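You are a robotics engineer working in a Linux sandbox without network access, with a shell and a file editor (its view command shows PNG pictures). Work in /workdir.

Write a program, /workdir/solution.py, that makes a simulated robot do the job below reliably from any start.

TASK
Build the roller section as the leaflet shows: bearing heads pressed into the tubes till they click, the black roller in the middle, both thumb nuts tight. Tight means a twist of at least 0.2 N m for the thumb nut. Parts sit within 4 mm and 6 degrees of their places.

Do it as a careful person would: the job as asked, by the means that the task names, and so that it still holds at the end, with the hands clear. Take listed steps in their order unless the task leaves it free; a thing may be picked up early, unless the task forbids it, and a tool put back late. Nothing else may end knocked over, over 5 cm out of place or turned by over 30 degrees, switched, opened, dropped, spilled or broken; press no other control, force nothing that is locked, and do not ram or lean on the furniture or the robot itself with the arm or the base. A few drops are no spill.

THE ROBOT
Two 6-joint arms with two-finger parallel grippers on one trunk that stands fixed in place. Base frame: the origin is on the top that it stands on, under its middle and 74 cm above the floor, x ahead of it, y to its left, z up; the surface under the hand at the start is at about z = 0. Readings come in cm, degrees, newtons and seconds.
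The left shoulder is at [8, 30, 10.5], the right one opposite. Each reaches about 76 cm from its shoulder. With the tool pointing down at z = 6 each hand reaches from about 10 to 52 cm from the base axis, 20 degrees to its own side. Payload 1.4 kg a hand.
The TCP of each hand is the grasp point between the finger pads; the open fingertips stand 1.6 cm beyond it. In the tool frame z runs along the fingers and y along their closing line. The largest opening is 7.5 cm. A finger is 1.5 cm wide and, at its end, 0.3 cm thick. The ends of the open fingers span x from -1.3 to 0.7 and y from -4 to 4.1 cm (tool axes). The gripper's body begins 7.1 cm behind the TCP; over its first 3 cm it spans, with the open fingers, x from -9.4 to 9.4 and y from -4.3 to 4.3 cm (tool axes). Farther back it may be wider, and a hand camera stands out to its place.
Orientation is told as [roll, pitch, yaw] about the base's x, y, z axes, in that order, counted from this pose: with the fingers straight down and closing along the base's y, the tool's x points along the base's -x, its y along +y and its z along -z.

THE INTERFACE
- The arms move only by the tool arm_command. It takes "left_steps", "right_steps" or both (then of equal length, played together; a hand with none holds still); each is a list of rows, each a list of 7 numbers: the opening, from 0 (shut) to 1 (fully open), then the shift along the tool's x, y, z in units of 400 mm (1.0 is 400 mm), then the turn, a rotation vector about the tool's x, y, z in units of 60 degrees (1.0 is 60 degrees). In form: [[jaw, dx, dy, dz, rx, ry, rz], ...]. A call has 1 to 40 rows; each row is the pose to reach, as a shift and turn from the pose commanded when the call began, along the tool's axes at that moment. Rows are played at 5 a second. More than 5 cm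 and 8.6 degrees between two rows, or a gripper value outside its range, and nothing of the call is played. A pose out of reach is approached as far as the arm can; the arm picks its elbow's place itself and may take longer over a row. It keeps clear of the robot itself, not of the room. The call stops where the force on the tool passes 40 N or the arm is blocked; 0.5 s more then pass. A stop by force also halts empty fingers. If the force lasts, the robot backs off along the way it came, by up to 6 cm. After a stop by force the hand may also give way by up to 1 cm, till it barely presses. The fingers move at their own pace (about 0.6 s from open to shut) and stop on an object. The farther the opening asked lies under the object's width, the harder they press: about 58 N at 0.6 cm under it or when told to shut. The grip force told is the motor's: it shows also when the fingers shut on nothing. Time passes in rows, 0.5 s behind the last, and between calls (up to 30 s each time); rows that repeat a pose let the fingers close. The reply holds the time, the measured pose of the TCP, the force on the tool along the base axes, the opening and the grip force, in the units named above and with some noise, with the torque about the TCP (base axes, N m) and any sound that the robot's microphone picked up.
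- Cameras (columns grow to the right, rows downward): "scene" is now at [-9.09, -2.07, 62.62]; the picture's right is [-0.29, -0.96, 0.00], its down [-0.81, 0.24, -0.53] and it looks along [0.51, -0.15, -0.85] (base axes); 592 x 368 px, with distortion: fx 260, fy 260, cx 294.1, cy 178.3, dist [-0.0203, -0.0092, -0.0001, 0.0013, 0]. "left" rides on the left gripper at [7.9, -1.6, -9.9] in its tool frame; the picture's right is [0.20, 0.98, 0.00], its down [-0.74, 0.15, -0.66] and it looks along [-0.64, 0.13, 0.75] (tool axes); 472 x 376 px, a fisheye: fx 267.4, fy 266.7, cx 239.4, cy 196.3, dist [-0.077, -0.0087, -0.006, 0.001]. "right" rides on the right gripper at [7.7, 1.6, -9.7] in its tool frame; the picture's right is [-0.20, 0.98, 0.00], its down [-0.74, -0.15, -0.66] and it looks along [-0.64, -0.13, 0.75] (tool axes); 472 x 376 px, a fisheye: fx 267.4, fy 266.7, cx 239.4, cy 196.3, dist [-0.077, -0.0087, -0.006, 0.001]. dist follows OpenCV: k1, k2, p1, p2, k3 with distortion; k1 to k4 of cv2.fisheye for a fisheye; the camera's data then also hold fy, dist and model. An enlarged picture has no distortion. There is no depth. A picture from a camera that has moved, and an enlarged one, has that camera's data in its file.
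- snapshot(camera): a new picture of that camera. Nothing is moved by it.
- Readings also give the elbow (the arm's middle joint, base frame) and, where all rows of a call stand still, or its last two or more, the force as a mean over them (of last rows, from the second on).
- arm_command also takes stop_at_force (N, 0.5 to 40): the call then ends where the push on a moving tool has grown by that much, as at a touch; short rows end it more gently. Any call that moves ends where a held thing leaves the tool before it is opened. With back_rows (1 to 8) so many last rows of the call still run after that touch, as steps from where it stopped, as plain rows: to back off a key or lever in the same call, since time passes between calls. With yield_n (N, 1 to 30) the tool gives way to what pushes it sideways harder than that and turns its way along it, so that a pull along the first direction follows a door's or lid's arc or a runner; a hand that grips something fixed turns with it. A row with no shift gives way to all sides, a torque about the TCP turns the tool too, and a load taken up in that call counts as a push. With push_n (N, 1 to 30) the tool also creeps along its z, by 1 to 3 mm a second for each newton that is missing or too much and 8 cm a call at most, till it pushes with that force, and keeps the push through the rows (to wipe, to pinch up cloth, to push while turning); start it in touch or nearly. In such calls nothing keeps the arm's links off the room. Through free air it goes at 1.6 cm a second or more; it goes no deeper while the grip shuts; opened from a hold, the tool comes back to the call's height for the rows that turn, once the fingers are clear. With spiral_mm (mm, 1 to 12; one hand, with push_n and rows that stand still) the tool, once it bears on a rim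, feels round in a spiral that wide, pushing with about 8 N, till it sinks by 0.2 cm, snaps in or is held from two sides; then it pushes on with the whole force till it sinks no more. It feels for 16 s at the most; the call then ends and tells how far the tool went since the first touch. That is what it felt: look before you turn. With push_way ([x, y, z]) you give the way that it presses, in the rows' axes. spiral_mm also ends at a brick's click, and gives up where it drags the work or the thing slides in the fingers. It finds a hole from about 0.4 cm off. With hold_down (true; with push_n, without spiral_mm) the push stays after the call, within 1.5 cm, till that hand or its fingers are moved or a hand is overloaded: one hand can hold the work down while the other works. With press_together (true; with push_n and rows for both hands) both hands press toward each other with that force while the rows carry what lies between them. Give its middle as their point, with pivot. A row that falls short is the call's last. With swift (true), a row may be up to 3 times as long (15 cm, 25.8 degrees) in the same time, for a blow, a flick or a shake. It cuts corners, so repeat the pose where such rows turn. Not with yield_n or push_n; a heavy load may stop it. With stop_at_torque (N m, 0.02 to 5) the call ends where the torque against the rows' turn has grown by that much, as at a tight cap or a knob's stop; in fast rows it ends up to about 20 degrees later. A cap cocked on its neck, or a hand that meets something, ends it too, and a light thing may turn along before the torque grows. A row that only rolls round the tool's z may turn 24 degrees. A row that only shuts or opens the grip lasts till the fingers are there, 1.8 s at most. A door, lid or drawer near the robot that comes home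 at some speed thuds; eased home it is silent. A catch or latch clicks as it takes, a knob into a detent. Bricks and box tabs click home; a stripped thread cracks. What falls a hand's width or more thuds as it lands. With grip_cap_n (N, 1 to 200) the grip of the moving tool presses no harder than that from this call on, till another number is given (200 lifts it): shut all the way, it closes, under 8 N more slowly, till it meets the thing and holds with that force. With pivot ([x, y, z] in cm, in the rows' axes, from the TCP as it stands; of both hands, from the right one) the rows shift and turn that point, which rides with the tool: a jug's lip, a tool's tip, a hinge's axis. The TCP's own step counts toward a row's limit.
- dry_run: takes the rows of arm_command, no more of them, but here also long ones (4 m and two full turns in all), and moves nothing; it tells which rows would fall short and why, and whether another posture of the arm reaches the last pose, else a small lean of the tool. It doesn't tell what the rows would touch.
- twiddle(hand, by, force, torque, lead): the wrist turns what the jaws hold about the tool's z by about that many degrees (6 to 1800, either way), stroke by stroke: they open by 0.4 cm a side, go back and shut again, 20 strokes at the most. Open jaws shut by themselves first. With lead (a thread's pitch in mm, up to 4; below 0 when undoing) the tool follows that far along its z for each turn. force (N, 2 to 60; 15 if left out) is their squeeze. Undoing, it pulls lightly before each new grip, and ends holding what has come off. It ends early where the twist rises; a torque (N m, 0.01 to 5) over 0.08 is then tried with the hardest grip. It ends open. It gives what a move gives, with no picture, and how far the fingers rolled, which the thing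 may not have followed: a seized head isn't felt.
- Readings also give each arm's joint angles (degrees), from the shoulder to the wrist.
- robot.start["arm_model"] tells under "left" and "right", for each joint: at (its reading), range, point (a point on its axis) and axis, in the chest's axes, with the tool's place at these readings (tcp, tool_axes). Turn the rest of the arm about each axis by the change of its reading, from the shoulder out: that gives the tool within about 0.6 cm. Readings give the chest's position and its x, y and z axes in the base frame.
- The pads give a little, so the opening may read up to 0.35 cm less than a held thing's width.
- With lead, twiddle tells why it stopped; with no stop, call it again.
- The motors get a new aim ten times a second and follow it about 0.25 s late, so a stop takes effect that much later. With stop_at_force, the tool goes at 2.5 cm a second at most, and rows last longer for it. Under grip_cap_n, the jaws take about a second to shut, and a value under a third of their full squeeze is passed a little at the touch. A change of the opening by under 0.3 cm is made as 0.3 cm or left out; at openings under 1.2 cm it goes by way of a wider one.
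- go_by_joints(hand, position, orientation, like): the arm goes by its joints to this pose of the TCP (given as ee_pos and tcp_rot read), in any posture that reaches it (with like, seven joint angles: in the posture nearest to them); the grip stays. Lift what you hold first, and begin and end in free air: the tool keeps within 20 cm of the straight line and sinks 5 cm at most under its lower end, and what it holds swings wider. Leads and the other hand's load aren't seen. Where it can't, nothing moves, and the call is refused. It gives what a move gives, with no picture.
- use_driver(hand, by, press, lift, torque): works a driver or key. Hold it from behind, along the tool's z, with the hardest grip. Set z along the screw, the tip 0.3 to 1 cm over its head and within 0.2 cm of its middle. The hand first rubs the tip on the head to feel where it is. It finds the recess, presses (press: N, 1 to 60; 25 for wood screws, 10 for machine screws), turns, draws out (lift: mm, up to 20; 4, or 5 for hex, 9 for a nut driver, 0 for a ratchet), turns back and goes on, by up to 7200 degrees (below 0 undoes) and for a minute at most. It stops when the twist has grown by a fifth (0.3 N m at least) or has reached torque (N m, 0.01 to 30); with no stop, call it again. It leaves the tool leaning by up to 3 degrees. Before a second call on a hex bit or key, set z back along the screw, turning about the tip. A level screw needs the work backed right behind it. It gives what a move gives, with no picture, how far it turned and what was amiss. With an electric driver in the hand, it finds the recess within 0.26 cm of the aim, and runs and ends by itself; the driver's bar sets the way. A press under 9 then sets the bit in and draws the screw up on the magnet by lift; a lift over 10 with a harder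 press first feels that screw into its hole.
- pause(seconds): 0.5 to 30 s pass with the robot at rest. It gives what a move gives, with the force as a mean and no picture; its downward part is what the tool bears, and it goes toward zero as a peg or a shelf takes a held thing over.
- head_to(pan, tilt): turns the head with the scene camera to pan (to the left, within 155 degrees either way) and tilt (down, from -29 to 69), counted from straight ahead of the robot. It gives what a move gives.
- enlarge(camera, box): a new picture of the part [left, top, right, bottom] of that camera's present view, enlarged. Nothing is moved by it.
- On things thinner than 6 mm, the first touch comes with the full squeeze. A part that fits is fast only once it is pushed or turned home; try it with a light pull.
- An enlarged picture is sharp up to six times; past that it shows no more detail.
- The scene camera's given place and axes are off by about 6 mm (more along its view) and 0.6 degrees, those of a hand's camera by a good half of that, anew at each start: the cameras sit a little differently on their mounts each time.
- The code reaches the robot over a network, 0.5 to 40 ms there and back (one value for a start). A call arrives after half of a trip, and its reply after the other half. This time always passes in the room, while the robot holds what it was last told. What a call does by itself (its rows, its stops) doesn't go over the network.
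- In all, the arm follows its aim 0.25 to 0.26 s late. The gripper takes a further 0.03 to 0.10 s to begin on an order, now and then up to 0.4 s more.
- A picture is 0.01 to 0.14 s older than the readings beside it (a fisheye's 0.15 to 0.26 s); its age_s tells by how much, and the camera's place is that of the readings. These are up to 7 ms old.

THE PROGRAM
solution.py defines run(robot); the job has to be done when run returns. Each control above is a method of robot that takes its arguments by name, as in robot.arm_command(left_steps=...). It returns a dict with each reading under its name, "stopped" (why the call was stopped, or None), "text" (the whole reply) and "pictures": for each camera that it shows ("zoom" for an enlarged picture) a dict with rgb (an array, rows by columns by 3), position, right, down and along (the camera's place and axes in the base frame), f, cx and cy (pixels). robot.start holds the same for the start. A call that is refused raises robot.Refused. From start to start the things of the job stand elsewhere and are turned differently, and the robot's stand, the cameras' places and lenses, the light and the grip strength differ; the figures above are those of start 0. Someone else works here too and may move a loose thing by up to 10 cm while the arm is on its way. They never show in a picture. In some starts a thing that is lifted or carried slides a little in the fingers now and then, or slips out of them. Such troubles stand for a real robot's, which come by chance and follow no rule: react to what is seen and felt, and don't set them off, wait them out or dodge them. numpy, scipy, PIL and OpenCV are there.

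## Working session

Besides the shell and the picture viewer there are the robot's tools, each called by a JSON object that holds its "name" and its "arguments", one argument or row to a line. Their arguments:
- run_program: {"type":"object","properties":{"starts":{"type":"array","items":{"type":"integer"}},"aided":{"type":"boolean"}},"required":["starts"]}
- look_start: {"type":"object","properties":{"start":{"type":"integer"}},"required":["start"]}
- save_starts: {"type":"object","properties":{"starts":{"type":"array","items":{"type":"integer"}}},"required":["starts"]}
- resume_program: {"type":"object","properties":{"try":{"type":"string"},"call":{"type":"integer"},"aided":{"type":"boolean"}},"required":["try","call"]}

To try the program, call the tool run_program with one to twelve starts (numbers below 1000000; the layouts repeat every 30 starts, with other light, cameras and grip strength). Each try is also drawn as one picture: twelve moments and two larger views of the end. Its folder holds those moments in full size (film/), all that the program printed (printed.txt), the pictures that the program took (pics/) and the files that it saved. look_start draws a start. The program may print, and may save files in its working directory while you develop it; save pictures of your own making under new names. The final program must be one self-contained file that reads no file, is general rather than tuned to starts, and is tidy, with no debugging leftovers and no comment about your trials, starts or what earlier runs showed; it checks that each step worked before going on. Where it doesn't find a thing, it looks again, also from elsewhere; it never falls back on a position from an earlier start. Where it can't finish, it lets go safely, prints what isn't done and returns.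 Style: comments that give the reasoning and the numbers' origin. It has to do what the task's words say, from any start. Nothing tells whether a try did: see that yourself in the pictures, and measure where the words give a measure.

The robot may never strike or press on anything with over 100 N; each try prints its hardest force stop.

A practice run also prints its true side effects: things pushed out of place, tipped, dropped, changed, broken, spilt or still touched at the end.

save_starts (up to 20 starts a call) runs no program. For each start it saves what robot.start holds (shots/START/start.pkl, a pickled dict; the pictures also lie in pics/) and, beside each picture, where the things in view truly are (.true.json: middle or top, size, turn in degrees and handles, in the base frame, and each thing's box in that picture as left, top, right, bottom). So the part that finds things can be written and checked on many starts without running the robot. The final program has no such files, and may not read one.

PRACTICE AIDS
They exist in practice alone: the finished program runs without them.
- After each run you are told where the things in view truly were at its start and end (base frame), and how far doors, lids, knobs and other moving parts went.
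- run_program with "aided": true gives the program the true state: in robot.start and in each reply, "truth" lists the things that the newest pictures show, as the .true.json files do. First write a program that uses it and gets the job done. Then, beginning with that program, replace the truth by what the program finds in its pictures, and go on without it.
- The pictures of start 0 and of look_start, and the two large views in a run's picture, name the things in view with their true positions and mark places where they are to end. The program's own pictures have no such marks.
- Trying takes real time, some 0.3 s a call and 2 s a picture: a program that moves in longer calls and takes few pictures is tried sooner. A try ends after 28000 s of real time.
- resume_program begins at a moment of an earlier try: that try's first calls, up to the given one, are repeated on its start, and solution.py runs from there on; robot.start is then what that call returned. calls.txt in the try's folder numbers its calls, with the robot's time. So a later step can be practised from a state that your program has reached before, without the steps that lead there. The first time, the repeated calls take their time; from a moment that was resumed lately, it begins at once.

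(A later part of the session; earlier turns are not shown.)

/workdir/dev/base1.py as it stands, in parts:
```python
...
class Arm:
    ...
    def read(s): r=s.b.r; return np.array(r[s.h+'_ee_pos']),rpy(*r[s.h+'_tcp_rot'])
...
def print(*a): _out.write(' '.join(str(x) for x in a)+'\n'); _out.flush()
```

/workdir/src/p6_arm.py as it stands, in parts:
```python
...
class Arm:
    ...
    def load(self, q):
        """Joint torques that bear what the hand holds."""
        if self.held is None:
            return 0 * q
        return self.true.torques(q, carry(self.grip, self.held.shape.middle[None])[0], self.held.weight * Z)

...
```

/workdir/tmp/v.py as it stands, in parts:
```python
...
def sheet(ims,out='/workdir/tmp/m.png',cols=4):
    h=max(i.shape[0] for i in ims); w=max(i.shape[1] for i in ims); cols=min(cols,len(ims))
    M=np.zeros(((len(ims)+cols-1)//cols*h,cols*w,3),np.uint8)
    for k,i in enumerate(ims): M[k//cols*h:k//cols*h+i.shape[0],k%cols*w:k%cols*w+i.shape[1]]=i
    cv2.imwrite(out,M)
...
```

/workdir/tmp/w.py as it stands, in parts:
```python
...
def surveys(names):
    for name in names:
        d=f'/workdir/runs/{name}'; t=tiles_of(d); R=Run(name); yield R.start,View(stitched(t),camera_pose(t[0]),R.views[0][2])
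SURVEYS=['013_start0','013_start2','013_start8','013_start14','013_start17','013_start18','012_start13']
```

```bash
cd /workdir && cat src/p7_cell.py dev/dbg.py dev/x1.py mk.sh tmp/w.py tmp/v.py tmp/e5.py
```

```text
# ---------------------------------------------------------------- the work place

class Cell:
    """The robot, its calibration and what it knows of the things before it."""

    def __init__(self, robot):
        self.robot, self.reply = robot, robot.start
        self.left, self.right = self.arms = [Arm(self, hand) for hand in ('left', 'right')]
        self.things = []
        self.fixtures = [Thing(Shape([rod(4.5, (0, 60))], pitch=9), pose())]      # the camera's mast
        self.fixtures += [Thing(Shape([box((-4, 4), (-10.5, 10.5), (0, .8))], pitch=9), arm.read.foot)
                          for arm in self.arms]
        self.scene, self.scene_lens = None, None
        self.moved = False

    def call(self, name, **arguments):
        reply = getattr(self.robot, name)(**arguments)
        if 'left_ee_pos' in reply:
            self.reply, self.moved = reply, name != 'pause'
            for arm in self.arms:
                arm.sense()
        return reply

    def other(self, arm):
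        return self.right if arm is self.left else self.left

    def obstacles(self, arm, but=(), with_arm=True):
        things = [thing for thing in self.things + self.fixtures if thing is not arm.held and thing not in but]
        if with_arm:
            balls = self.other(arm).balls()
            things += [Cloud(part) for part in np.split(balls, [2 * len(FINGER), len(arm.true.hand_balls(0))])]
        return things

    def balls(self):
        return np.vstack([arm.balls() for arm in self.arms])

    def aim_head(self):
        self.call('head_to', pan=0, tilt=55)
        picture = self.call('snapshot', camera='scene')['pictures']['scene']
        self.scene, self.scene_lens = camera_pose(picture), Lens(picture)
        return picture

    def survey(self):
        """The whole top, four times enlarged, with both arms out of the way."""
        for arm in self.arms:
            arm.park()
        corners = np.array([(x, y, z) for x in (14, 52) for y in (-60, 48) for z in (0, 6)])
        pixels = self.scene_lens.pixels(carry(inverse(self.scene), corners))
        left, top = (pixels.min(0) + pixels.max(0)) / 2 - (2 * 142, 88)
        tiles = [self.call('enlarge', camera='scene', box=[u, v, u + 146, v + 92])['pictures']['zoom']
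                 for u in range(int(np.clip(left, 0, 20)), 450, 142) for v in (int(top), int(top) + 88)]
        return View(stitched(tiles), self.scene, self.balls())

    def calibrate(self, arm, frame, count=8):
        """Find an arm's errors from pictures that its camera takes of the frame, whose pose is known."""
        records, doubt = [], np.diag(ARM_DOUBT ** 2)

        def misplaced(errors, motors, way, seen):
            arm.set_errors(errors)
            q = motors + arm.bend(motors + errors[:6], way)
            return gap(arm.true.forward(q) @ arm.true.mount @ seen, frame.T)

        def residuals(errors):
            weights, *rest = map(np.array, zip(*records))
            return np.r_[errors / ARM_DOUBT, np.einsum('nij,nj->ni', weights, misplaced(errors, *rest)).ravel()]

        for q in self.viewpoints(arm, frame, count):
            arm.travel(q, 3.5)
            view, errors, motors = self.look(arm), arm.errors, arm.motors
            effect = slopes(lambda e: misplaced(e, motors, arm.way, inverse(view.T) @ frame.T), errors)
            cov = 1.5 * effect @ doubt @ effect.T + spread(.15, .3)
            others = [thing for thing in self.things if thing is not frame]
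            sight = max((fit(view, FRAME, frame.T, cov, others) for _ in range(3)), key=lambda sight: sight.score)
            sight = fit(view, FRAME, sight.T, spread(1, 3), others, search=False)
            note('cal', arm.hand, sight.edges, sight.count, gap(sight.T, frame.T))
            if sight.edges > .55:
                # Beyond the fit, the joints' play leaves about 0.04 cm and 0.1 degrees unexplained.
                weight = np.linalg.inv(np.linalg.cholesky(sight.cov + spread(.04, .1)))
                records.append((weight, motors, arm.way, inverse(view.T) @ sight.T))
                solved = least_squares(residuals, errors, loss='soft_l1', x_scale=ARM_DOUBT, max_nfev=12)
                errors, doubt = solved.x, np.linalg.inv(solved.jac.T @ solved.jac)
            arm.set_errors(errors)
        note('errors', arm.hand, errors / np.r_[[DEG] * 6, [1] * 3, [DEG] * 3, [1] * 3, [DEG] * 3], solved.fun[len(errors):].std())
        return records

    def viewpoints(self, arm, frame, count):
        """Postures with the frame in clear view that together tell most about the arm's errors."""
        low, high = (arm.true.limits + (8 * DEG, -8 * DEG)).T
        q = RANDOM.uniform(np.maximum(low, np.array([-90, -20, -60, -70, -60, -110]) * DEG),
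                           np.minimum(high, np.array([90, 70, 70, 110, 60, 110]) * DEG), (100000, 6))
        eyes = arm.true.forward(q) @ arm.true.mount
        toward = eyes[:, :3, 3] - frame.middle()
        keep = (norm(toward) > 18) & (norm(toward) < 36) & (angle(toward, Z) < 58 * DEG)
        q, eyes = q[keep], eyes[keep]
        # The hand fills the picture's lower part; of the frame's corners all but two have to show above it.
        corners = np.array([(x, y, WALL_TOP) for x in (-FRAME_END, -4, 4, FRAME_END) for y in (-WALL_OUT, WALL_OUT)])
        local = carry(inverse(eyes) @ frame.T, corners)
        pixels = arm.lens.pixels(local)
        q = q[(arm.lens.covers(pixels) & (local[..., 2] > 5) & (pixels[..., 1] < 225)).sum(1) >= 6][:400]
        q = q[arm.room(q, self.obstacles(arm), far=5) > 4]
        note('viewpoints', len(q))
        seen = inverse(arm.true.forward(q) @ arm.true.mount) @ frame.T

        def misplaced(errors):
            arm.set_errors(errors)
            return gap(arm.true.forward(q + arm.bend(q, 0)) @ arm.true.mount @ seen, frame.T)

        errors = arm.errors
        effects = slopes(misplaced, errors) * ARM_DOUBT / np.r_[[.06] * 3, [.15 * DEG] * 3][:, None]
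        arm.set_errors(errors)
        known, chosen = np.eye(len(errors)), []
        for _ in range(count):
            gains = np.linalg.slogdet(known + np.swapaxes(effects, 1, 2) @ effects)[1]
            gains[chosen] = 0
            chosen.append(gains.argmax())
            known += effects[chosen[-1]].T @ effects[chosen[-1]]
        tour = [arm.q()]
        while chosen:
            chosen.sort(key=lambda i: -np.abs(q[i] - tour[-1]).max())
            tour.append(q[chosen.pop()])
        return tour[1:]

    def look(self, arm, box=None):
        """A view by the hand's camera, or with no arm the scene's; enlarged if a box is given."""
        name = arm.hand if arm else 'scene'
        if self.moved:
            self.call('pause', seconds=.5)      # a picture is up to 0.26 s old, and the arm 0.25 s late
        if box is None:
            picture = self.call('snapshot', camera=name)['pictures'][name]
        else:
            picture = self.call('enlarge', camera=name, box=[int(c) for c in box])['pictures']['zoom']
        if not arm:
            return View(picture, self.scene, self.balls())
        return View(picture, arm.camera(), self.balls())

    def close_up(self, arm, points, margin=1.):
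        """A view of some points, enlarged as far as they allow."""
        T, lens = (arm.camera(), arm.lens) if arm else (self.scene, self.scene_lens)
        local = carry(inverse(T), points)
        pixels = lens.pixels(local)
        pixels = pixels[lens.covers(pixels)]
        if not len(pixels):
            raise Setback('what was to be looked at is out of the picture')
        half = (pixels.max(0) - pixels.min(0)) / 2 + margin * lens.focal / norm(local).mean()
        half = np.maximum(half, half.max() * .6)
        corners = np.clip((pixels.max(0) + pixels.min(0)) / 2 + np.outer((-1, 1), np.maximum(half, 35)), 0, lens.size)
        return self.look(arm, None if arm and half.max() > 150 else corners.ravel())
# ---- development only
import pickle as _pk, time as _tm, traceback as _tb
np.set_printoptions(precision=2,suppress=True,linewidth=220)
_out=open('out.txt','w'); _S={'t':0,'n':0,'truth':None,'p':0}; _LOG=[]; _VIEWS=[]; _FITS=[]
def note(*a):
    _out.write(f"[{_S['n']}|{_S['t']:.0f}] "+' '.join(f'{x:.2f}' if isinstance(x,(float,np.floating)) else str(x) for x in a)+'\n'); _out.flush()
class _Proxy:
    def __init__(s,robot): s._r=robot; s.start=robot.start; s.Refused=robot.Refused; _LOG.append(('start',{},_strip(robot.start))); _S['truth']=robot.start.get('truth')
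    def __getattr__(s,name):
        def f(**k):
            _S['n']+=1
            try: r=getattr(s._r,name)(**k)
            except s.Refused as e:
                note('REFUSED',name,str(e)[:300]); _LOG.append((name,k,{'refused':str(e)})); raise
            _S['t']=r.get('time_s',_S['t']); _S['truth']=r.get('truth',_S['truth']); _LOG.append((name,k,_strip(r)))
            ex=[l for l in r['text'].split('\n') if l and not l.startswith(('left_','right_','time_s','chest','head pan')) and 'joints allow a turn' not in l]
            _S['p']+=len(r.get('pictures') or {})
            if name not in('snapshot','enlarge') and ex and not (len(ex)==1 and len(ex[0])<0): note('  >',name,' / '.join(ex)[:400])
            return r
        return f
def _strip(r): return {k:({c:{a:(b.shape if a=='rgb' else b) for a,b in p.items()} for c,p in v.items()} if k=='pictures' else v) for k,v in r.items()}
_vi=View.__init__
def _vinit(s,picture,T,balls=np.zeros((0,4))):
    _vi(s,picture,T,balls); s.id=len(_VIEWS); p=dict(picture)
    if 'position' not in p: cv2.imwrite(f'survey{s.id}.png',p['rgb'][...,::-1]); p['rgb']=f'survey{s.id}.png'
    else: p['rgb']=_S['p']
    _VIEWS.append((p,T,balls.astype(np.float32)))
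View.__init__=_vinit
def _name(shape):
    return getattr(shape,'key',None) or next((k for k,v in globals().items() if v is shape),None)
_fit=fit
def fit(view,shape,guess,cov,others=(),search=True):
    s=_fit(view,shape,guess,cov,others,search)
    if isinstance(_VIEWS[view.id][0]['rgb'],int): _FITS.append(dict(view=view.id,n=_S['n'],shape=_name(shape),guess=guess,cov=cov,others=[(_name(o.shape),o.T) for o in others],T=s.T,edges=s.edges,colour=s.colour,count=s.count,search=search))
    return s
_EXTRA={}
_run=run
def run(robot):
    t=_tm.time()
    try: _run(_Proxy(robot))
    except BaseException: note(_tb.format_exc()); print(_tb.format_exc()[-600:])
    finally:
        note('real',_tm.time()-t,'cpu',_tm.process_time()); _pk.dump(dict(log=_LOG,views=_VIEWS,fits=_FITS,extra=_EXTRA),open('dbg.pkl','wb'))
def run(robot):
    c=Cell(robot); c.fixtures.append(Thing(Shape([box((56,70),(-60,60),(0,30))],pitch=9),pose()))
    c.fixtures.append(Thing(Shape([box((15,56),(-60,60),(0,6))],pitch=9),pose()))
    c.aim_head(); v=c.survey(); c.fixtures.pop(); c.call('snapshot',camera='scene'); _EXTRA['truth']=_S['truth']
    f=find(v,FRAME,[spin(Z,a*DEG) for a in range(0,180,3)],1,[],spread(.8,(.7,.7,2)),FEET)[0]
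    F=pose(f.T[:3,3]*(1,1,0),Z*np.arctan2(f.T[1,0],f.T[0,0])); c.scene=F@inverse(f.T)@c.scene; f.T=F; note('frame',F[:3,3],f.sight.edges); _EXTRA['frame']=F
    c.things=[f]; c.fixtures.append(Thing(Shape([box((15,56),(-60,60),(0,4))],pitch=9),pose()))
    for a in c.arms:
        a.jaws(OPEN)
        _EXTRA['cal'+a.hand]=c.calibrate(a,f,N_CAL); _EXTRA['err'+a.hand]=a.errors; a.park()
    if not ZOOMS: return
    c.fixtures.pop()
    th=_EXTRA['truth']
    for a,names in ((c.right,['bearing head','side guide']),(c.left,['thumb nut','steel roller tube','rubber roller tube'])):
        for n in names:
            t=min((t for t in th if t['name']==n),key=lambda t:t['centre'][0]); P=np.array(t['centre']); m=6000
            e=pose(P)@spin(Z,RANDOM.uniform(0,360*DEG,m))@spin(Y,RANDOM.uniform(25*DEG,75*DEG,m))@pose(np.outer(RANDOM.uniform(14,20,m),Z),RANDOM.uniform(0,360*DEG,(m,1))*Z)@spin(X,(180-RANDOM.uniform(10,30,m))*DEG)
            q=a.true.backward(e@inverse(a.true.mount)); k=np.flatnonzero(a.true.slack(q)>6*DEG)[:400]
            ob=c.obstacles(a)+[Thing(Shape([box((15,56),(-60,60),(0,5.5))],pitch=9),pose())]
            k=k[a.room(q[k],ob)>1.5]; k=k[np.argsort(e[k,2,3])]
            for i in k[[0,len(k)//8,len(k)//3]] if len(k) else []:
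                c.fixtures.append(ob[-1]); a.travel(q[i]); c.fixtures.pop(); G=a.true.forward(q[i]); e0=gap(G,a.tool()); n0=_S['n']; miss=a.settle(G)
                note(n,'arrive',e0[:3],'settled',miss,_S['n']-n0,a.trim/DEG)
                c.close_up(a,P+circle(8)*(6.5 if 'tube' in n else 2.5 if 'head' in n else 1.5 if 'nut' in n else 6))
        c.fixtures.append(ob[-1]); a.park(); c.fixtures.pop()
N_CAL=16; ZOOMS=True
#!/bin/bash
# mk.sh main.py : development build
cd /workdir; cat src/p[0-9]*.py "$@" dev/dbg.py > solution.py; python -m py_compile solution.py; wc -l solution.py
import sys,pickle,json,time,glob
for f in sorted(glob.glob('/workdir/src/p[0-9]*.py')): exec(compile(open(f).read(),f,'exec'))
src=open('/workdir/tmp/v.py').read(); exec(src[src.index('np.set_print'):])
def note(*a): print(*[f'{x:.2f}' if isinstance(x,(float,np.floating)) else x for x in a])
class Run:
    def __init__(s,name):
        s.dir=glob.glob(f'/workdir/runs/{name}*')[0] if not glob.glob(f'/workdir/runs/{name}') else f'/workdir/runs/{name}'; d=pickle.load(open(s.dir+'/dbg.pkl','rb')); s.__dict__.update(d); s.start=int(s.dir.split('start')[1].split('_')[0])
    def picture(s,i):
        p=dict(s.views[i][0]); n=p['rgb']
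        f=s.dir+'/'+n if isinstance(n,str) else sorted((f for f in glob.glob(f'{s.dir}/pics/*.png') if '/000_' not in f),key=lambda f:int(f.split('/')[-1].split('_')[0]))[n-1]
        p['rgb']=cv2.imread(f)[...,::-1].copy(); return p
    def view(s,i): return View(s.picture(i),*s.views[i][1:])
    def start_reply(s):
        r=dict(s.log[0][2]); r['pictures']={c:dict(p,rgb=np.zeros(p['rgb'],np.uint8)) for c,p in r['pictures'].items()}; return r
    def cell(s):
        class R: start=s.start_reply(); Refused=KeyError
        return Cell(R)
    def shape(s,n): return globals()[n] if isinstance(n,str) else ROLLERS[n]
    def show(s,f,size=450,**k):
        v=s.view(f['view']); return overlay(v,[(s.shape(f['shape']),f['T'])],others=[O(s.shape(n),T) for n,T in f['others'] if n],size=size,label=f"{f['n']} {f['shape']} {f['edges']:.2f} {f['colour']:.2f} {f['count']}",**k)
def tiles_of(d,first=0,n=8):
    fs=sorted(glob.glob(d+'/pics/*_zoom.png'),key=lambda f:int(f.split('/')[-1].split('_')[0]))[first:first+n]
    return [dict(json.load(open(f[:-3]+'json')),rgb=cv2.imread(f)[...,::-1].copy()) for f in fs]
def surveys(names):
    for name in names:
        d=f'/workdir/runs/{name}'; t=tiles_of(d); R=Run(name); yield R.start,View(stitched(t),camera_pose(t[0]),R.views[0][2])
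SURVEYS=['013_start0','013_start2','013_start8','013_start14','013_start17','013_start18','012_start13']
import sys,pickle,json,time,glob
for f in ('p0_head','p1_geo','p2_shapes','p3_vision','p4_kin','p5_find'): exec(open(f'/workdir/src/{f}.py').read())
np.set_printoptions(precision=2,suppress=True,linewidth=200)
def overlay(view,items,crop=True,k=None,others=(),size=470,label=''):
    im=view.rgb[...,::-1].copy()
    pts=[]
    for shape,T in items:
        p,n=view.edges(shape,T,[o for o in others if o.T is not T])
        if len(p)==0: continue
        uv=view.project(T,p); noise=np.hypot(.4,.015*view.scale(T)); m=view.offsets(uv,n,4*noise); pts.append((uv,n,abs(m)<2*noise))
    lo=np.zeros(2,int); hi=view.lens.size
    if crop and pts:
        a=np.vstack([p[0] for p in pts]); c=(a.min(0)+a.max(0))/2; h=(a.max(0)-a.min(0)).max()*.56+4
        lo=np.maximum(c-h,0).astype(int); hi=np.minimum(c+h,hi).astype(int)
    im=im[lo[1]:hi[1],lo[0]:hi[0]]
    k=k or size/max(im.shape[:2])
    im=cv2.resize(im,None,fx=k,fy=k,interpolation=cv2.INTER_CUBIC)
    for uv,n,ok in pts:
        for p,o in zip(uv,ok):
            q=((p-lo+.5)*k-.5)*16
            cv2.circle(im,(int(q[0]),int(q[1])),12,(0,255,0) if o else (0,0,255),-1,cv2.LINE_AA,4)
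    cv2.putText(im,label,(3,12),0,.42,(255,0,255),1)
    return im
def sheet(ims,out='/workdir/tmp/m.png',cols=4):
    h=max(i.shape[0] for i in ims); w=max(i.shape[1] for i in ims); cols=min(cols,len(ims))
    M=np.zeros(((len(ims)+cols-1)//cols*h,cols*w,3),np.uint8)
    for k,i in enumerate(ims): M[k//cols*h:k//cols*h+i.shape[0],k%cols*w:k%cols*w+i.shape[1]]=i
    cv2.imwrite(out,M)
def log(run): return pickle.load(open(glob.glob(f'/workdir/runs/{run}*/log.pkl')[0],'rb'))
def pics(run,cam=None): return [(k,list(r['pictures'].values())[0],r) for n,k,r in log(run) if n in('snapshot','enlarge') and cam in (None,k['camera'])]
def qread(ch,r,h): return ch.backward(ch.tool_reading(r,h))
def drawballs(v,B,im=None):
    im=v.rgb[...,::-1].copy() if im is None else im
    for b in B:
        X_=carry(inverse(v.T),b[None,:3])[0]
        if X_[2]<b[3]+.3: continue
        u=v.lens.pixels(X_); r=b[3]/norm(X_)*v.lens.focal[0]
        cv2.circle(im,(int(u[0]),int(u[1])),int(r+.5),(0,255,255),1)
    return im
def handview(ch,p,r,h):
    r=r['_read']; T=camera_pose(p); q=qread(ch,r,h); B=ch.balls(q,r[h+'_grip_width'])
    return View(p,T,B)
def refine(build,par,free,obs,iters=4,cov=spread(.3,.6)):
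    """obs: list of [view,T]; build(par)->Shape"""
    for it in range(iters):
        sh=build(par); H=np.eye(len(free))/.3**2; g=np.zeros(len(free)); sc=[]
        shs=[build(dict(par,**{k:par[k]+1e-4})) for k in free]
        for o in obs:
            v=o[0]; s=fit(v,sh,o[1],cov,search=it==0); o[1]=T=s.T; sc.append(s.edges)
            eye=(inverse(T)@v.T)[:3,3]
            def raw(s_):
                hid=s_.hides; s_.hides=lambda e,p,**k:np.zeros(len(p),bool); P=s_.outline(eye)[0]; del s_.hides; return P
            P0=raw(sh); P,n=v.edges(sh,T)
            if len(P)<8: continue
            idx=np.argmin(((P[:,None]-P0[None])**2).sum(-1),1)
            u=v.project(T,P); noise=np.hypot(.4,.015*v.scale(T)); w_=noise*(3.5 if it<iters/2 else 2); m=v.offsets(u,n,2*w_)
            w=np.maximum(1-(m/(2*w_))**2,0)**2*min(1,30/len(P))/noise**2
            D=[]
            for s_ in shs:
                Q=raw(s_); D.append(((v.project(T,Q[idx])-u)*n).sum(1)/1e-4 if len(Q)==len(P0) else np.zeros(len(P)))
            D=np.array(D).T; J=sensitivity(v,T,P,n)
            A=np.linalg.inv(J.T@(w[:,None]*J)+np.linalg.inv(cov)*.1); Bm=J.T@(w[:,None]*D)
            H+=D.T@(w[:,None]*D)-Bm.T@A@Bm; g+=D.T@(w*m)-Bm.T@A@(J.T@(w*m))
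        d=np.linalg.solve(H,g)
        for k,x in zip(free,d): par[k]+=1.3*x
        print(it,round(np.mean(sc),3),{k:round(float(par[k]),3) for k in free})
    print('sd',np.sqrt(np.diag(np.linalg.inv(H))).round(3).tolist())
    return par
def truth(s):
    th={}
    for c in ('scene','left','right'):
        for t in json.load(open(f'/workdir/shots/{s}/pics/000_{c}.true.json'))['things']: th[(t['name'],tuple(t['centre']))]=t
    return list(th.values())
def tpose(t):
    n=t['name']; c=np.array(t['centre']); y=t.get('yaw',0)*DEG
    if n=='roller frame': return FRAME,pose(c*(1,1,0),(0,0,y+90*DEG))
    if n=='bearing head': return HEAD,pose(c-Z*(AXLE_TOP-PLUG)/2)
    if 'roller tube' in n: return (STEEL[0] if 'steel' in n else BLACK[0]),pose(c,(0,0,y))@spin(X,90*DEG)
    if n=='side guide': return GUIDE,pose(c,(0,0,y+90*DEG))@spin(Y,-90*DEG)
    if n=='thumb nut': return NUT,pose(c-Z*.9)
    if 'board' in n: return BOARD,pose(c*(1,1,0),(0,0,y+90*DEG))
    return None,None
class O:
    def __init__(s,shape,T): s.shape,s.T=shape,T
exec(open('/workdir/tmp/w.py').read())
for s,v in surveys([SURVEYS[int(i)] for i in sys.argv[1:]]):
    known=[]; th=truth(s); print('=====',s); D=0; boards=[]
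    for name,shape,ways,n,cov,fl in (('roller frame',FRAME,[spin(Z,a*DEG) for a in range(0,180,3)],1,spread(.8,(.7,.7,2)),FEET),
        ('board',BOARD,[spin(Z,a*DEG) for a in range(0,180,3)],2,spread(.8,(.7,.7,2)),0),
        ('rubber',BLACK[0],attitudes((90,0),5,180),1,spread((.7,.7,.6),3),.6),('steel',STEEL[0],attitudes((90,0),5,180),2,spread((.7,.7,.6),3),.6),
        ('block',BLOCK,attitudes((0,),5),1,spread((.7,.7,.1),.3),1.2),
        ('guide',GUIDE,attitudes((90,),3,180,(0,90)),2,spread((.7,.7,.6),4),.6),('head',HEAD,attitudes((0,35,77,132,180),30),6,spread((.7,.7,.6),10),.6),
        ('nut',NUT,attitudes(range(0,181,30),30),2,spread((.7,.7,.6),12),.6)):
        t=time.time(); f=find(v,shape,ways,n+1,known,cov,fl)
        if shape is BOARD: note(np.array([x.T[2,3] for x in known+f[:n]])); level(v,known+f[:n])
        if shape is BOARD: Ft=tpose([t for t in th if t['name']=='roller frame'][0])[1]; D=Ft[:3,3]-known[0].T[:3,3]; print(D,(np.arctan2(Ft[1,0],Ft[0,0])-np.arctan2(known[0].T[1,0],known[0].T[0,0]))/DEG)
        o=[]
        for x in f:
            if shape not in(FRAME,BOARD,BLOCK): set_down(x,v.T[:3,3],boards)
            c=[t for t in th if name in t['name']]; m=x.middle()
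            if c and x in f[:n]:
                tt=min(c,key=lambda t:norm(np.array(t['centre'])-m)); e=m+D-tt['centre']; o.append(f"{x.score:.2f} {e.round(1)} t{angle(x.T[:3,2],Z)/DEG:.0f}/{tt['tilt']}")
            else: o.append(f'!{x.score:.2f} {m.round(0)}')
        print(name[:6],round(time.time()-t,1),'; '.join(o))
        if shape is BOARD: boards=f[:n]
        known+=f[:n]
```

View /workdir/start0/pics/000_scene.png

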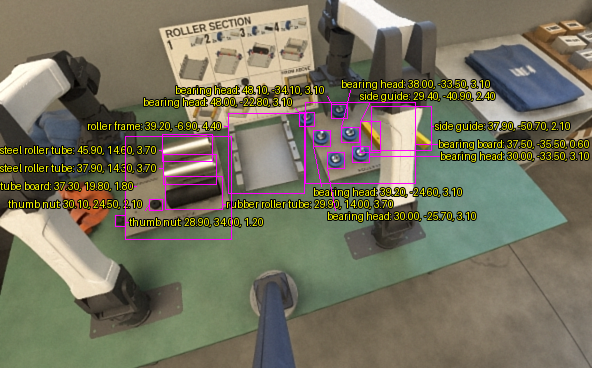

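```bash
cd /workdir && ls runs runs/013_start0 | head -60; cat tmp/o1.txt tmp/o2.txt; python -c "
import json
for t in json.load(open('shots/0/pics/000_scene.true.json'))['things']: print(t)
"
```

```text
runs:
002_start1
003_start0
004_start0
005_start0
006_start0
007_start0
007_start11
007_start5
008_start0
009_start0
009_start5
010_start0
011_start0
012_start0
012_start13
013_start0
013_start14
013_start17
013_start18
013_start2
013_start8
014_start0

runs/013_start0:
calls.txt
dbg.pkl
film
film.png
out.txt
pics
printed.txt
solution.py
survey0.png
===== 0
roller 11.5 1.15 [ 0.1 -0.4 -0.2] t0/0; !0.69 [34. 17.  2.]
[-0.15 -0.74 -0.33]
[-0.33  0.07  0.  ] 0.37457381835350306
board 6.6 1.22 [-0.   0.  -1.2] t0/0; 1.03 [-0.2 -0.1  0. ] t0/0
rubber 2.2 1.34 [-0.  0.  0.] t90/90; !0.95 [34. 12.  3.]
steel 3.8 1.29 [-0. -0.  0.] t90/90; 1.28 [-0.   0.   0.1] t90/90
block 1.5 !1.07 [43. 28.  3.]; !0.75 [ 30. -33.   2.]
guide 4.2 1.38 [-0.3 -0.1  0. ] t90/0; 1.37 [-0.2 -0.2 -0. ] t86/10; !0.71 [ 59. -20.   3.]
head 5.2 1.20 [-0.2 -0.1 -0. ] t1/0; 1.19 [-0.2 -0.1  0. ] t1/0; 1.18 [-0.2 -0.1  0. ] t1/0; 1.18 [-0.2 -0.1 -0. ] t0/0; 1.17 [-0.1 -0.1  0. ] t1/0; 1.11 [-0.2 -0.1  0. ] t0/0; !0.82 [51. 40.  4.]
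nut 5.5 1.28 [0.1 0.1 0. ] t1/0; 1.04 [-0.8 -0.6  1.4] t58/57; !0.88 [47. 42.  1.]
===== 2
roller 11.8 1.20 [ 0.6 -0.  -0.3] t1/0; !0.70 [40. 16.  4.]
[-0.3  -0.71 -0.7 ]
[-0.43 -0.19  0.  ] -1.0493291767233799
board 7.2 1.13 [-0.4  0.  -1.2] t0/0; 1.07 [ 0.4 -0.  -0. ] t0/0; !0.91 [ 40. -15.   1.]
rubber 3.0 1.36 [-0.3 -0.1  0. ] t90/90; !0.93 [38. 15.  4.]
steel 3.6 1.30 [-0.2  0.2  0. ] t90/90; 1.27 [-0.3 -0.   0. ] t90/90; !1.08 [56.  4.  3.]
block 1.3 !1.09 [44. 28.  3.]; !0.80 [ 38. -25.   2.]
guide 5.6 1.36 [ 0.2 -0.2  0.1] t90/0; 1.32 [0.3 0.1 0.1] t90/0; !0.76 [ 58. -23.   2.]
head 5.5 1.18 [ 0.1 -0.1  0. ] t1/0; 1.18 [ 0.2 -0.1  0. ] t1/0; 1.18 [ 0.2 -0.2  0. ] t1/0; 1.17 [ 0.1 -0.   0. ] t0/0; 1.17 [0.2 0.  0. ] t0/0; 1.16 [0.1 0.1 0. ] t1/0; !0.89 [53. 42.  2.]
nut 5.8 1.24 [-0.4  0.1  0. ] t1/0; 1.14 [-0.5  0.1  0. ] t179/180; !0.97 [54. 37.  1.]
===== 8
roller 9.9 1.17 [-0.4  0.2 -0.8] t0/0; !0.82 [ 31. -29.   3.]
[-0.81 -1.06 -1.13]
[ 0.05 -0.03  0.  ] 0.1585057025434307
board 5.0 1.28 [ 1.2 55.  -0. ] t0/0; 1.06 [-0.2  0.   0. ] t0/0; !0.83 [ 33. -19.  -0.]
rubber 2.8 1.23 [-0.   0.   0.1] t90/90; !1.06 [28.  8.  4.]
steel 3.6 1.22 [0. 0. 0.] t90/90; 1.20 [0.  0.1 0. ] t90/90; !1.01 [51.  1.  3.]
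block 0.9 !1.03 [40. 22.  3.]; !0.78 [ 40. -38.   2.]
guide 6.3 1.39 [-0.2  0.   0.1] t90/0; 1.39 [-0.2 -0.   0. ] t86/10; !0.79 [ 54. -34.   3.]
head 6.6 1.23 [-0.1 -0.   0. ] t35/35; 1.23 [-0.2 -0.   0. ] t0/0; 1.20 [-0.1 -0.   0. ] t0/0; 1.20 [-0.1  0.   0. ] t0/0; 1.20 [-0.1 -0.   0. ] t0/0; 1.20 [-0.2  0.   0. ] t0/0; !0.81 [47. 36.  3.]
nut 5.1 1.25 [0.  0.2 0.1] t1/0; 1.13 [0.1 0.1 0. ] t0/0; !1.05 [48. 32.  2.]
===== 14
roller 13.7 1.20 [ 0.2 -0.3 -0.5] t0/0; !0.75 [33. 13.  6.]
[-0.49 -0.68 -0.73]
[-0.54  0.4   0.  ] -180.29194315365174
board 3.9 1.27 [-0.   0.  -1.2] t0/0; 1.20 [ -0.  -55.8  -1.2] t0/0; !0.71 [49. 15.  1.]
rubber 2.9 1.33 [-0.1  0.   0.1] t90/90; !0.98 [33.  8.  4.]
steel 3.8 1.23 [0. 0. 0.] t90/90; 1.14 [-3.2 -0.6  0.1] t89/90; !1.12 [39.  9.  4.]
block 1.3 !1.12 [43. 23.  3.]; !0.74 [ 30. -39.   2.]
guide 5.6 1.37 [-0.1 -0.1  0. ] t87/10; 1.29 [-0.2 -0.   0.2] t89/0; !0.75 [ 40. -54.   2.]
head 3.1 1.23 [-0.1 -0.  -0. ] t0/0; 1.21 [-0.1 -0.   0. ] t0/0; 1.20 [-0.1 -0.1  0. ] t1/0; 1.16 [-0.1 -0.1  0. ] t1/0; 1.16 [-0.1 -0.1  0. ] t0/0; 1.14 [-0.1 -0.1  0. ] t1/0; !0.83 [53. 36.  3.]
nut 2.8 1.24 [0. 0. 0.] t0/0; 1.14 [-0. -0. -0.] t64/64; !0.95 [34. 10.  3.]
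===== 17
roller 11.8 1.11 [-0.  -0.2 -0.8] t0/0; !0.80 [39. 25.  3.]
[-0.84 -1.26 -1.15]
[0.03 0.02 0.  ] -179.8884374870928
board 6.8 1.26 [-0.2  0.  -1.2] t0/0; 1.11 [-0.1 -0.1  0. ] t0/0; !0.79 [39. 15.  1.]
rubber 2.7 1.25 [-0.1  0.   0.1] t90/90; !0.83 [33. 27.  3.]
steel 3.2 1.18 [-0.   0.1  0. ] t90/90; 1.12 [-0.1  0.1  0. ] t90/90; !1.09 [55.  3.  4.]
block 1.5 !1.12 [43. 42.  3.]; !0.78 [ 29. -19.   2.]
guide 5.1 1.38 [-0.1 -0.1  0.1] t90/0; 1.35 [-0.  -0.1  0.1] t90/90; !0.62 [55. -4.  3.]
head 5.3 1.27 [-0.1 -0.   0. ] t1/0; 1.23 [-0.1 -0.1  0. ] t1/0; 1.22 [-0.1 -0.1  0. ] t1/0; 1.20 [-0.1 -0.1  0. ] t1/0; 1.20 [-0.1 -0.   0. ] t0/0; 1.20 [-0.  -0.1 -0. ] t0/0; !0.84 [53. 57.  2.]
nut 5.2 1.23 [-0.1  0.1  0. ] t1/0; 1.14 [-0.1  0.1  0. ] t48/48; !0.95 [39. -1.  1.]
===== 18
roller 11.2 1.19 [-0.5 -0.5  0.6] t1/0; !0.68 [37. 25.  4.]
[0.65 1.36 0.66]
[0.4  0.82 0.  ] -0.6436602230891227
board 6.8 1.08 [ 0.1 -0.2 -1.2] t0/0; 1.02 [ 0.4  0.  -0. ] t0/0
rubber 3.4 1.26 [-0.4 -0.2  0.1] t91/90; !0.93 [37. 23.  4.]
steel 3.3 1.21 [-0.6 -0.1  0.1] t91/90; 1.19 [-0.5 -0.2  0.1] t91/90; !1.10 [55.  6.  3.]
block 1.2 !1.27 [42. 36.  2.]; !0.78 [ 30. -24.   2.]
guide 5.5 1.39 [ 0.6 -0.1  0.1] t90/0; 1.30 [0.4 0.  0.2] t89/0
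head 5.6 1.33 [ 0.2  0.  -0. ] t32/33; 1.21 [0.3 0.  0.1] t1/0; 1.20 [0.2 0.1 0. ] t1/0; 1.20 [0.2 0.2 0. ] t1/0; 1.20 [0.4 0.1 0. ] t1/0; 1.17 [0.4 0.1 0. ] t1/0; !0.87 [51. 49.  3.]
nut 5.0 1.22 [-0.6 -0.4  0. ] t2/0; 1.01 [-0.6 -0.6  0. ] t17/17; !1.00 [ 23. -37.   2.]
===== 13
roller 12.0 1.23 [ 0.3 -0.8 -0.8] t1/0; !0.83 [54. -8.  3.]
[-0.83 -1.61 -3.23]
[-0.81  1.11  0.  ] -0.05756715515892698
board 6.0 1.17 [-0.6  0.2 -1.2] t0/0; 1.12 [0.1 0.4 0. ] t0/0; !0.80 [ 56. -12.   1.]
rubber 3.2 1.36 [-0.5  0.2  0.2] t91/90; !0.97 [33. 15.  4.]
steel 3.9 1.26 [-0.4  0.2  0.1] t91/90; 1.24 [-0.5  0.2  0.2] t91/90; !1.04 [53. -5.  3.]
block 1.3 !1.13 [38. 28.  3.]; !0.73 [ 32. -35.   2.]
guide 5.2 1.39 [-0.4 -0.1  1.2] t90/0; 1.38 [ 0.5 -1.   0.1] t90/0
head 6.8 1.23 [-0.  -0.3  0. ] t1/0; 1.22 [ 0.  -0.6  0. ] t1/0; 1.20 [ 0.2 -0.6  0.1] t2/0; 1.20 [ 0.1 -0.4  0.1] t1/0; 1.17 [ 0.2 -0.3  0.1] t2/0; 1.13 [ 0.3 -0.6  0. ] t2/0; !0.85 [48. 41.  2.]
nut 5.2 1.32 [-0.5  0.2  0. ] t2/0; 1.31 [-0.6  0.2  0. ] t1/0; !0.93 [42. 51.  2.]
{'name': 'roller frame', 'centre': [39.2, -6.9, 4.4], 'size': [18.0, 22.5, 8.7], 'yaw': -92.0, 'tilt': 0, 'foot_top_z': [0.0, 8.7], 'box': [228, 113, 304, 193]}
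{'name': 'steel roller tube', 'centre': [45.9, 14.6, 3.7], 'size': [5.0, 5.0, 13.0], 'yaw': 2.0, 'tilt': 90, 'foot_top_z': [1.0, 6.4], 'box': [162, 134, 212, 161]}
{'name': 'rubber roller tube', 'centre': [29.9, 14.0, 3.7], 'size': [5.0, 5.0, 13.0], 'yaw': 2.0, 'tilt': 90, 'foot_top_z': [1.0, 6.4], 'box': [165, 176, 222, 209]}
{'name': 'steel roller tube', 'centre': [37.9, 14.3, 3.7], 'size': [5.0, 5.0, 13.0], 'yaw': 2.0, 'tilt': 90, 'foot_top_z': [1.0, 6.4], 'box': [163, 154, 216, 184]}
{'name': 'side guide', 'centre': [29.4, -40.9, 2.4], 'size': [1.8, 22.5, 2.4], 'yaw': 98.0, 'tilt': 0, 'foot_top_z': [1.2, 3.6], 'box': [360, 121, 380, 152]}
{'name': 'side guide', 'centre': [37.9, -50.7, 2.1], 'size': [1.8, 22.5, 2.4], 'yaw': 113.0, 'tilt': 10, 'foot_top_z': [0.0, 4.2], 'box': [371, 106, 431, 150]}
{'name': 'bearing head', 'centre': [48.0, -22.8, 3.1], 'size': [5.0, 5.0, 3.8], 'yaw': -136.0, 'tilt': 0, 'foot_top_z': [1.2, 5.1], 'box': [299, 112, 314, 126]}
{'name': 'bearing head', 'centre': [48.1, -34.1, 3.1], 'size': [5.0, 5.0, 3.8], 'yaw': -168.0, 'tilt': 0, 'foot_top_z': [1.2, 5.1], 'box': [331, 104, 347, 118]}
{'name': 'bearing head', 'centre': [39.2, -24.6, 3.1], 'size': [5.0, 5.0, 3.8], 'yaw': -107.0, 'tilt': 0, 'foot_top_z': [1.2, 5.1], 'box': [313, 130, 330, 146]}
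{'name': 'bearing head', 'centre': [38.0, -33.5, 3.1], 'size': [5.0, 5.0, 3.8], 'yaw': 90.0, 'tilt': 0, 'foot_top_z': [1.2, 5.1], 'box': [341, 127, 359, 142]}
{'name': 'bearing head', 'centre': [30.0, -25.7, 3.1], 'size': [5.0, 5.0, 3.8], 'yaw': 90.0, 'tilt': 0, 'foot_top_z': [1.2, 5.1], 'box': [327, 152, 344, 168]}
{'name': 'bearing head', 'centre': [30.0, -33.5, 3.1], 'size': [5.0, 5.0, 3.8], 'yaw': 90.0, 'tilt': 0, 'foot_top_z': [1.2, 5.1], 'box': [352, 146, 369, 162]}
{'name': 'thumb nut', 'centre': [28.9, 34.0, 1.2], 'size': [2.7, 2.7, 1.8], 'yaw': -170.0, 'tilt': 57, 'foot_top_z': [-0.7, 3.1], 'box': [115, 215, 125, 226]}
{'name': 'thumb nut', 'centre': [30.1, 24.5, 2.1], 'size': [2.7, 2.7, 1.8], 'yaw': 92.0, 'tilt': 0, 'foot_top_z': [1.2, 3.0], 'box': [149, 199, 162, 210]}
{'name': 'bearing board', 'centre': [37.5, -35.5, 0.6], 'size': [27.0, 26.0, 1.2], 'yaw': -90.0, 'tilt': 0, 'foot_top_z': [0.0, 1.2], 'box': [305, 102, 415, 183]}
{'name': 'tube board', 'centre': [37.3, 19.8, 1.8], 'size': [27.0, 26.0, 3.6], 'yaw': -88.0, 'tilt': 0, 'foot_top_z': [0.0, 3.6], 'box': [125, 136, 231, 239]}
```

View /workdir/runs/013_start0/survey0.png

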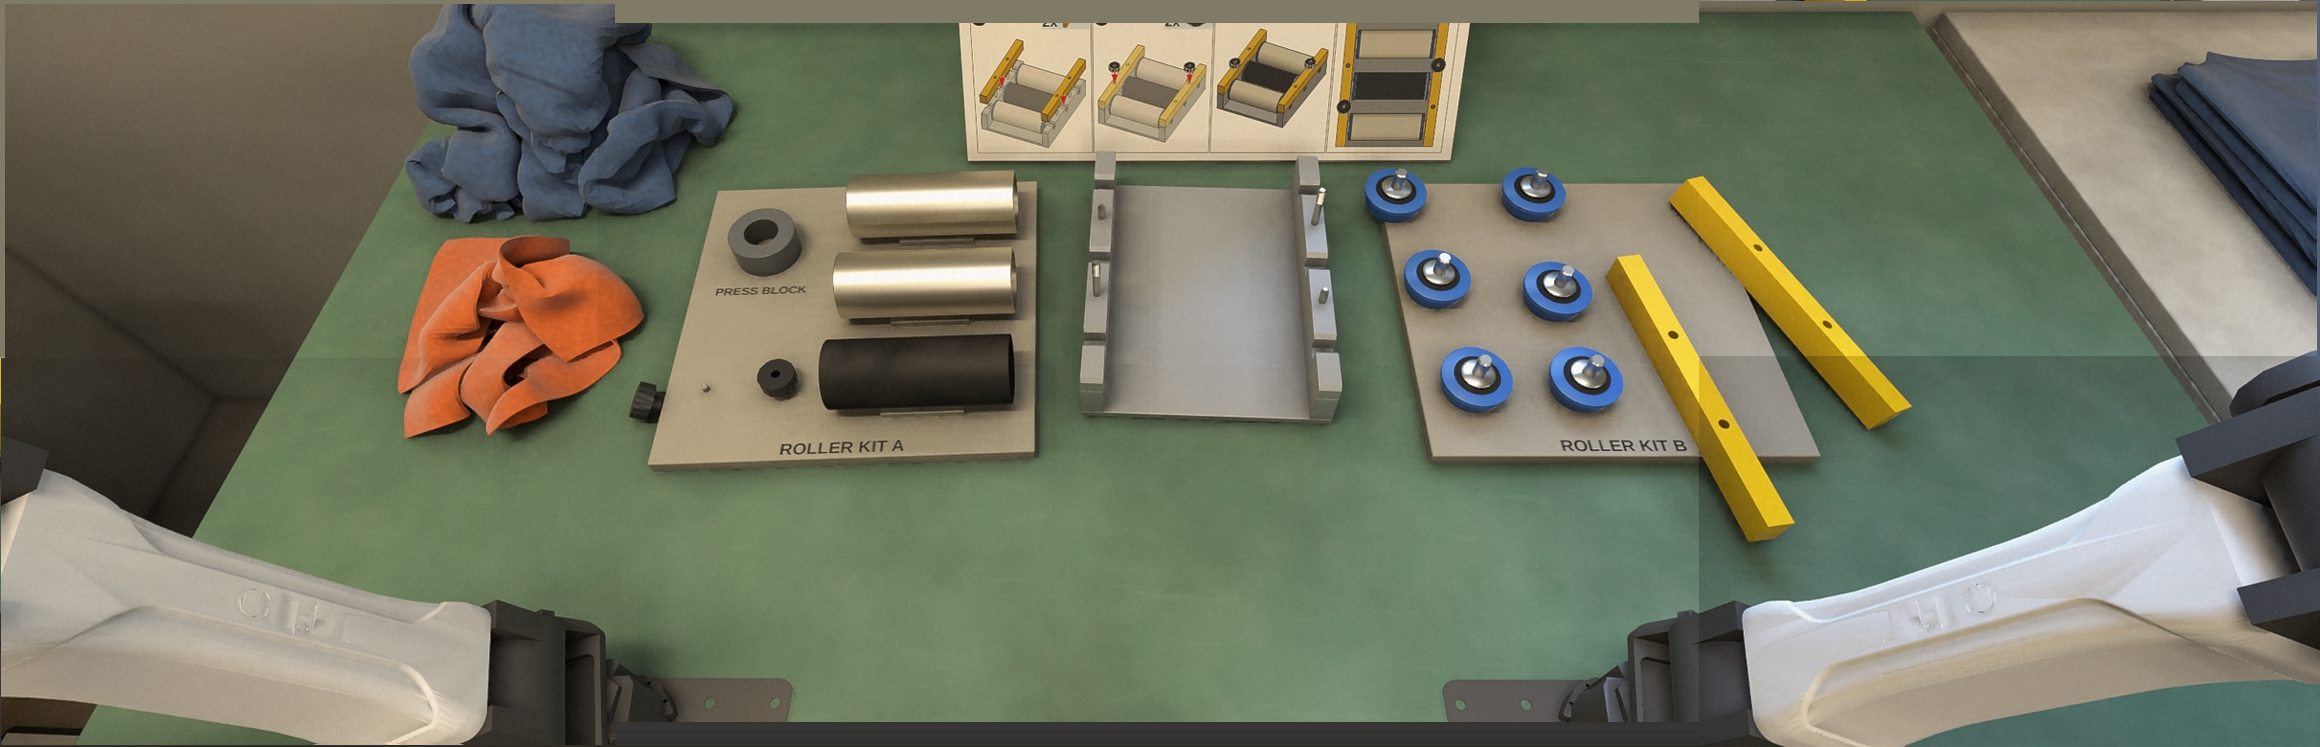

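```bash
cd /workdir && grep -l -i leaflet shots/*/pics/*.true.json | head -3; grep -h -o '"name": "[^"]*"' shots/*/pics/*.true.json | sort | uniq -c; python - <<'E'
import json,glob
for s in range(20):
    for c in('scene',):
        for t in json.load(open(f'/workdir/shots/{s}/pics/000_{c}.true.json'))['things']:
            if not any(k in t['name'] for k in('roller','guide','head','nut','board')): print(s,t['name'],t['centre'],t['size'],t['yaw'],t['tilt'])
E
cat > tmp/f1.py <<'E'
exec(open('/workdir/tmp/w.py').read())
ims=[]
for s,v in surveys(SURVEYS[1:]): ims.append(cv2.resize(v.rgb[:520,300:2000,::-1],None,fx=.5,fy=.5,interpolation=cv2.INTER_AREA))
sheet(ims,cols=2)
E
OMP_NUM_THREADS=1 python tmp/f1.py
```

```text
     54 "name": "bearing board"
    360 "name": "bearing head"
     15 "name": "orange wiper"
     60 "name": "roller frame"
     60 "name": "rubber roller tube"
    120 "name": "side guide"
    120 "name": "steel roller tube"
    120 "name": "thumb nut"
     51 "name": "tube board"Traceback (most recent call last):
  File "<stdin>", line 5, in <module>
KeyError: 'size'
```

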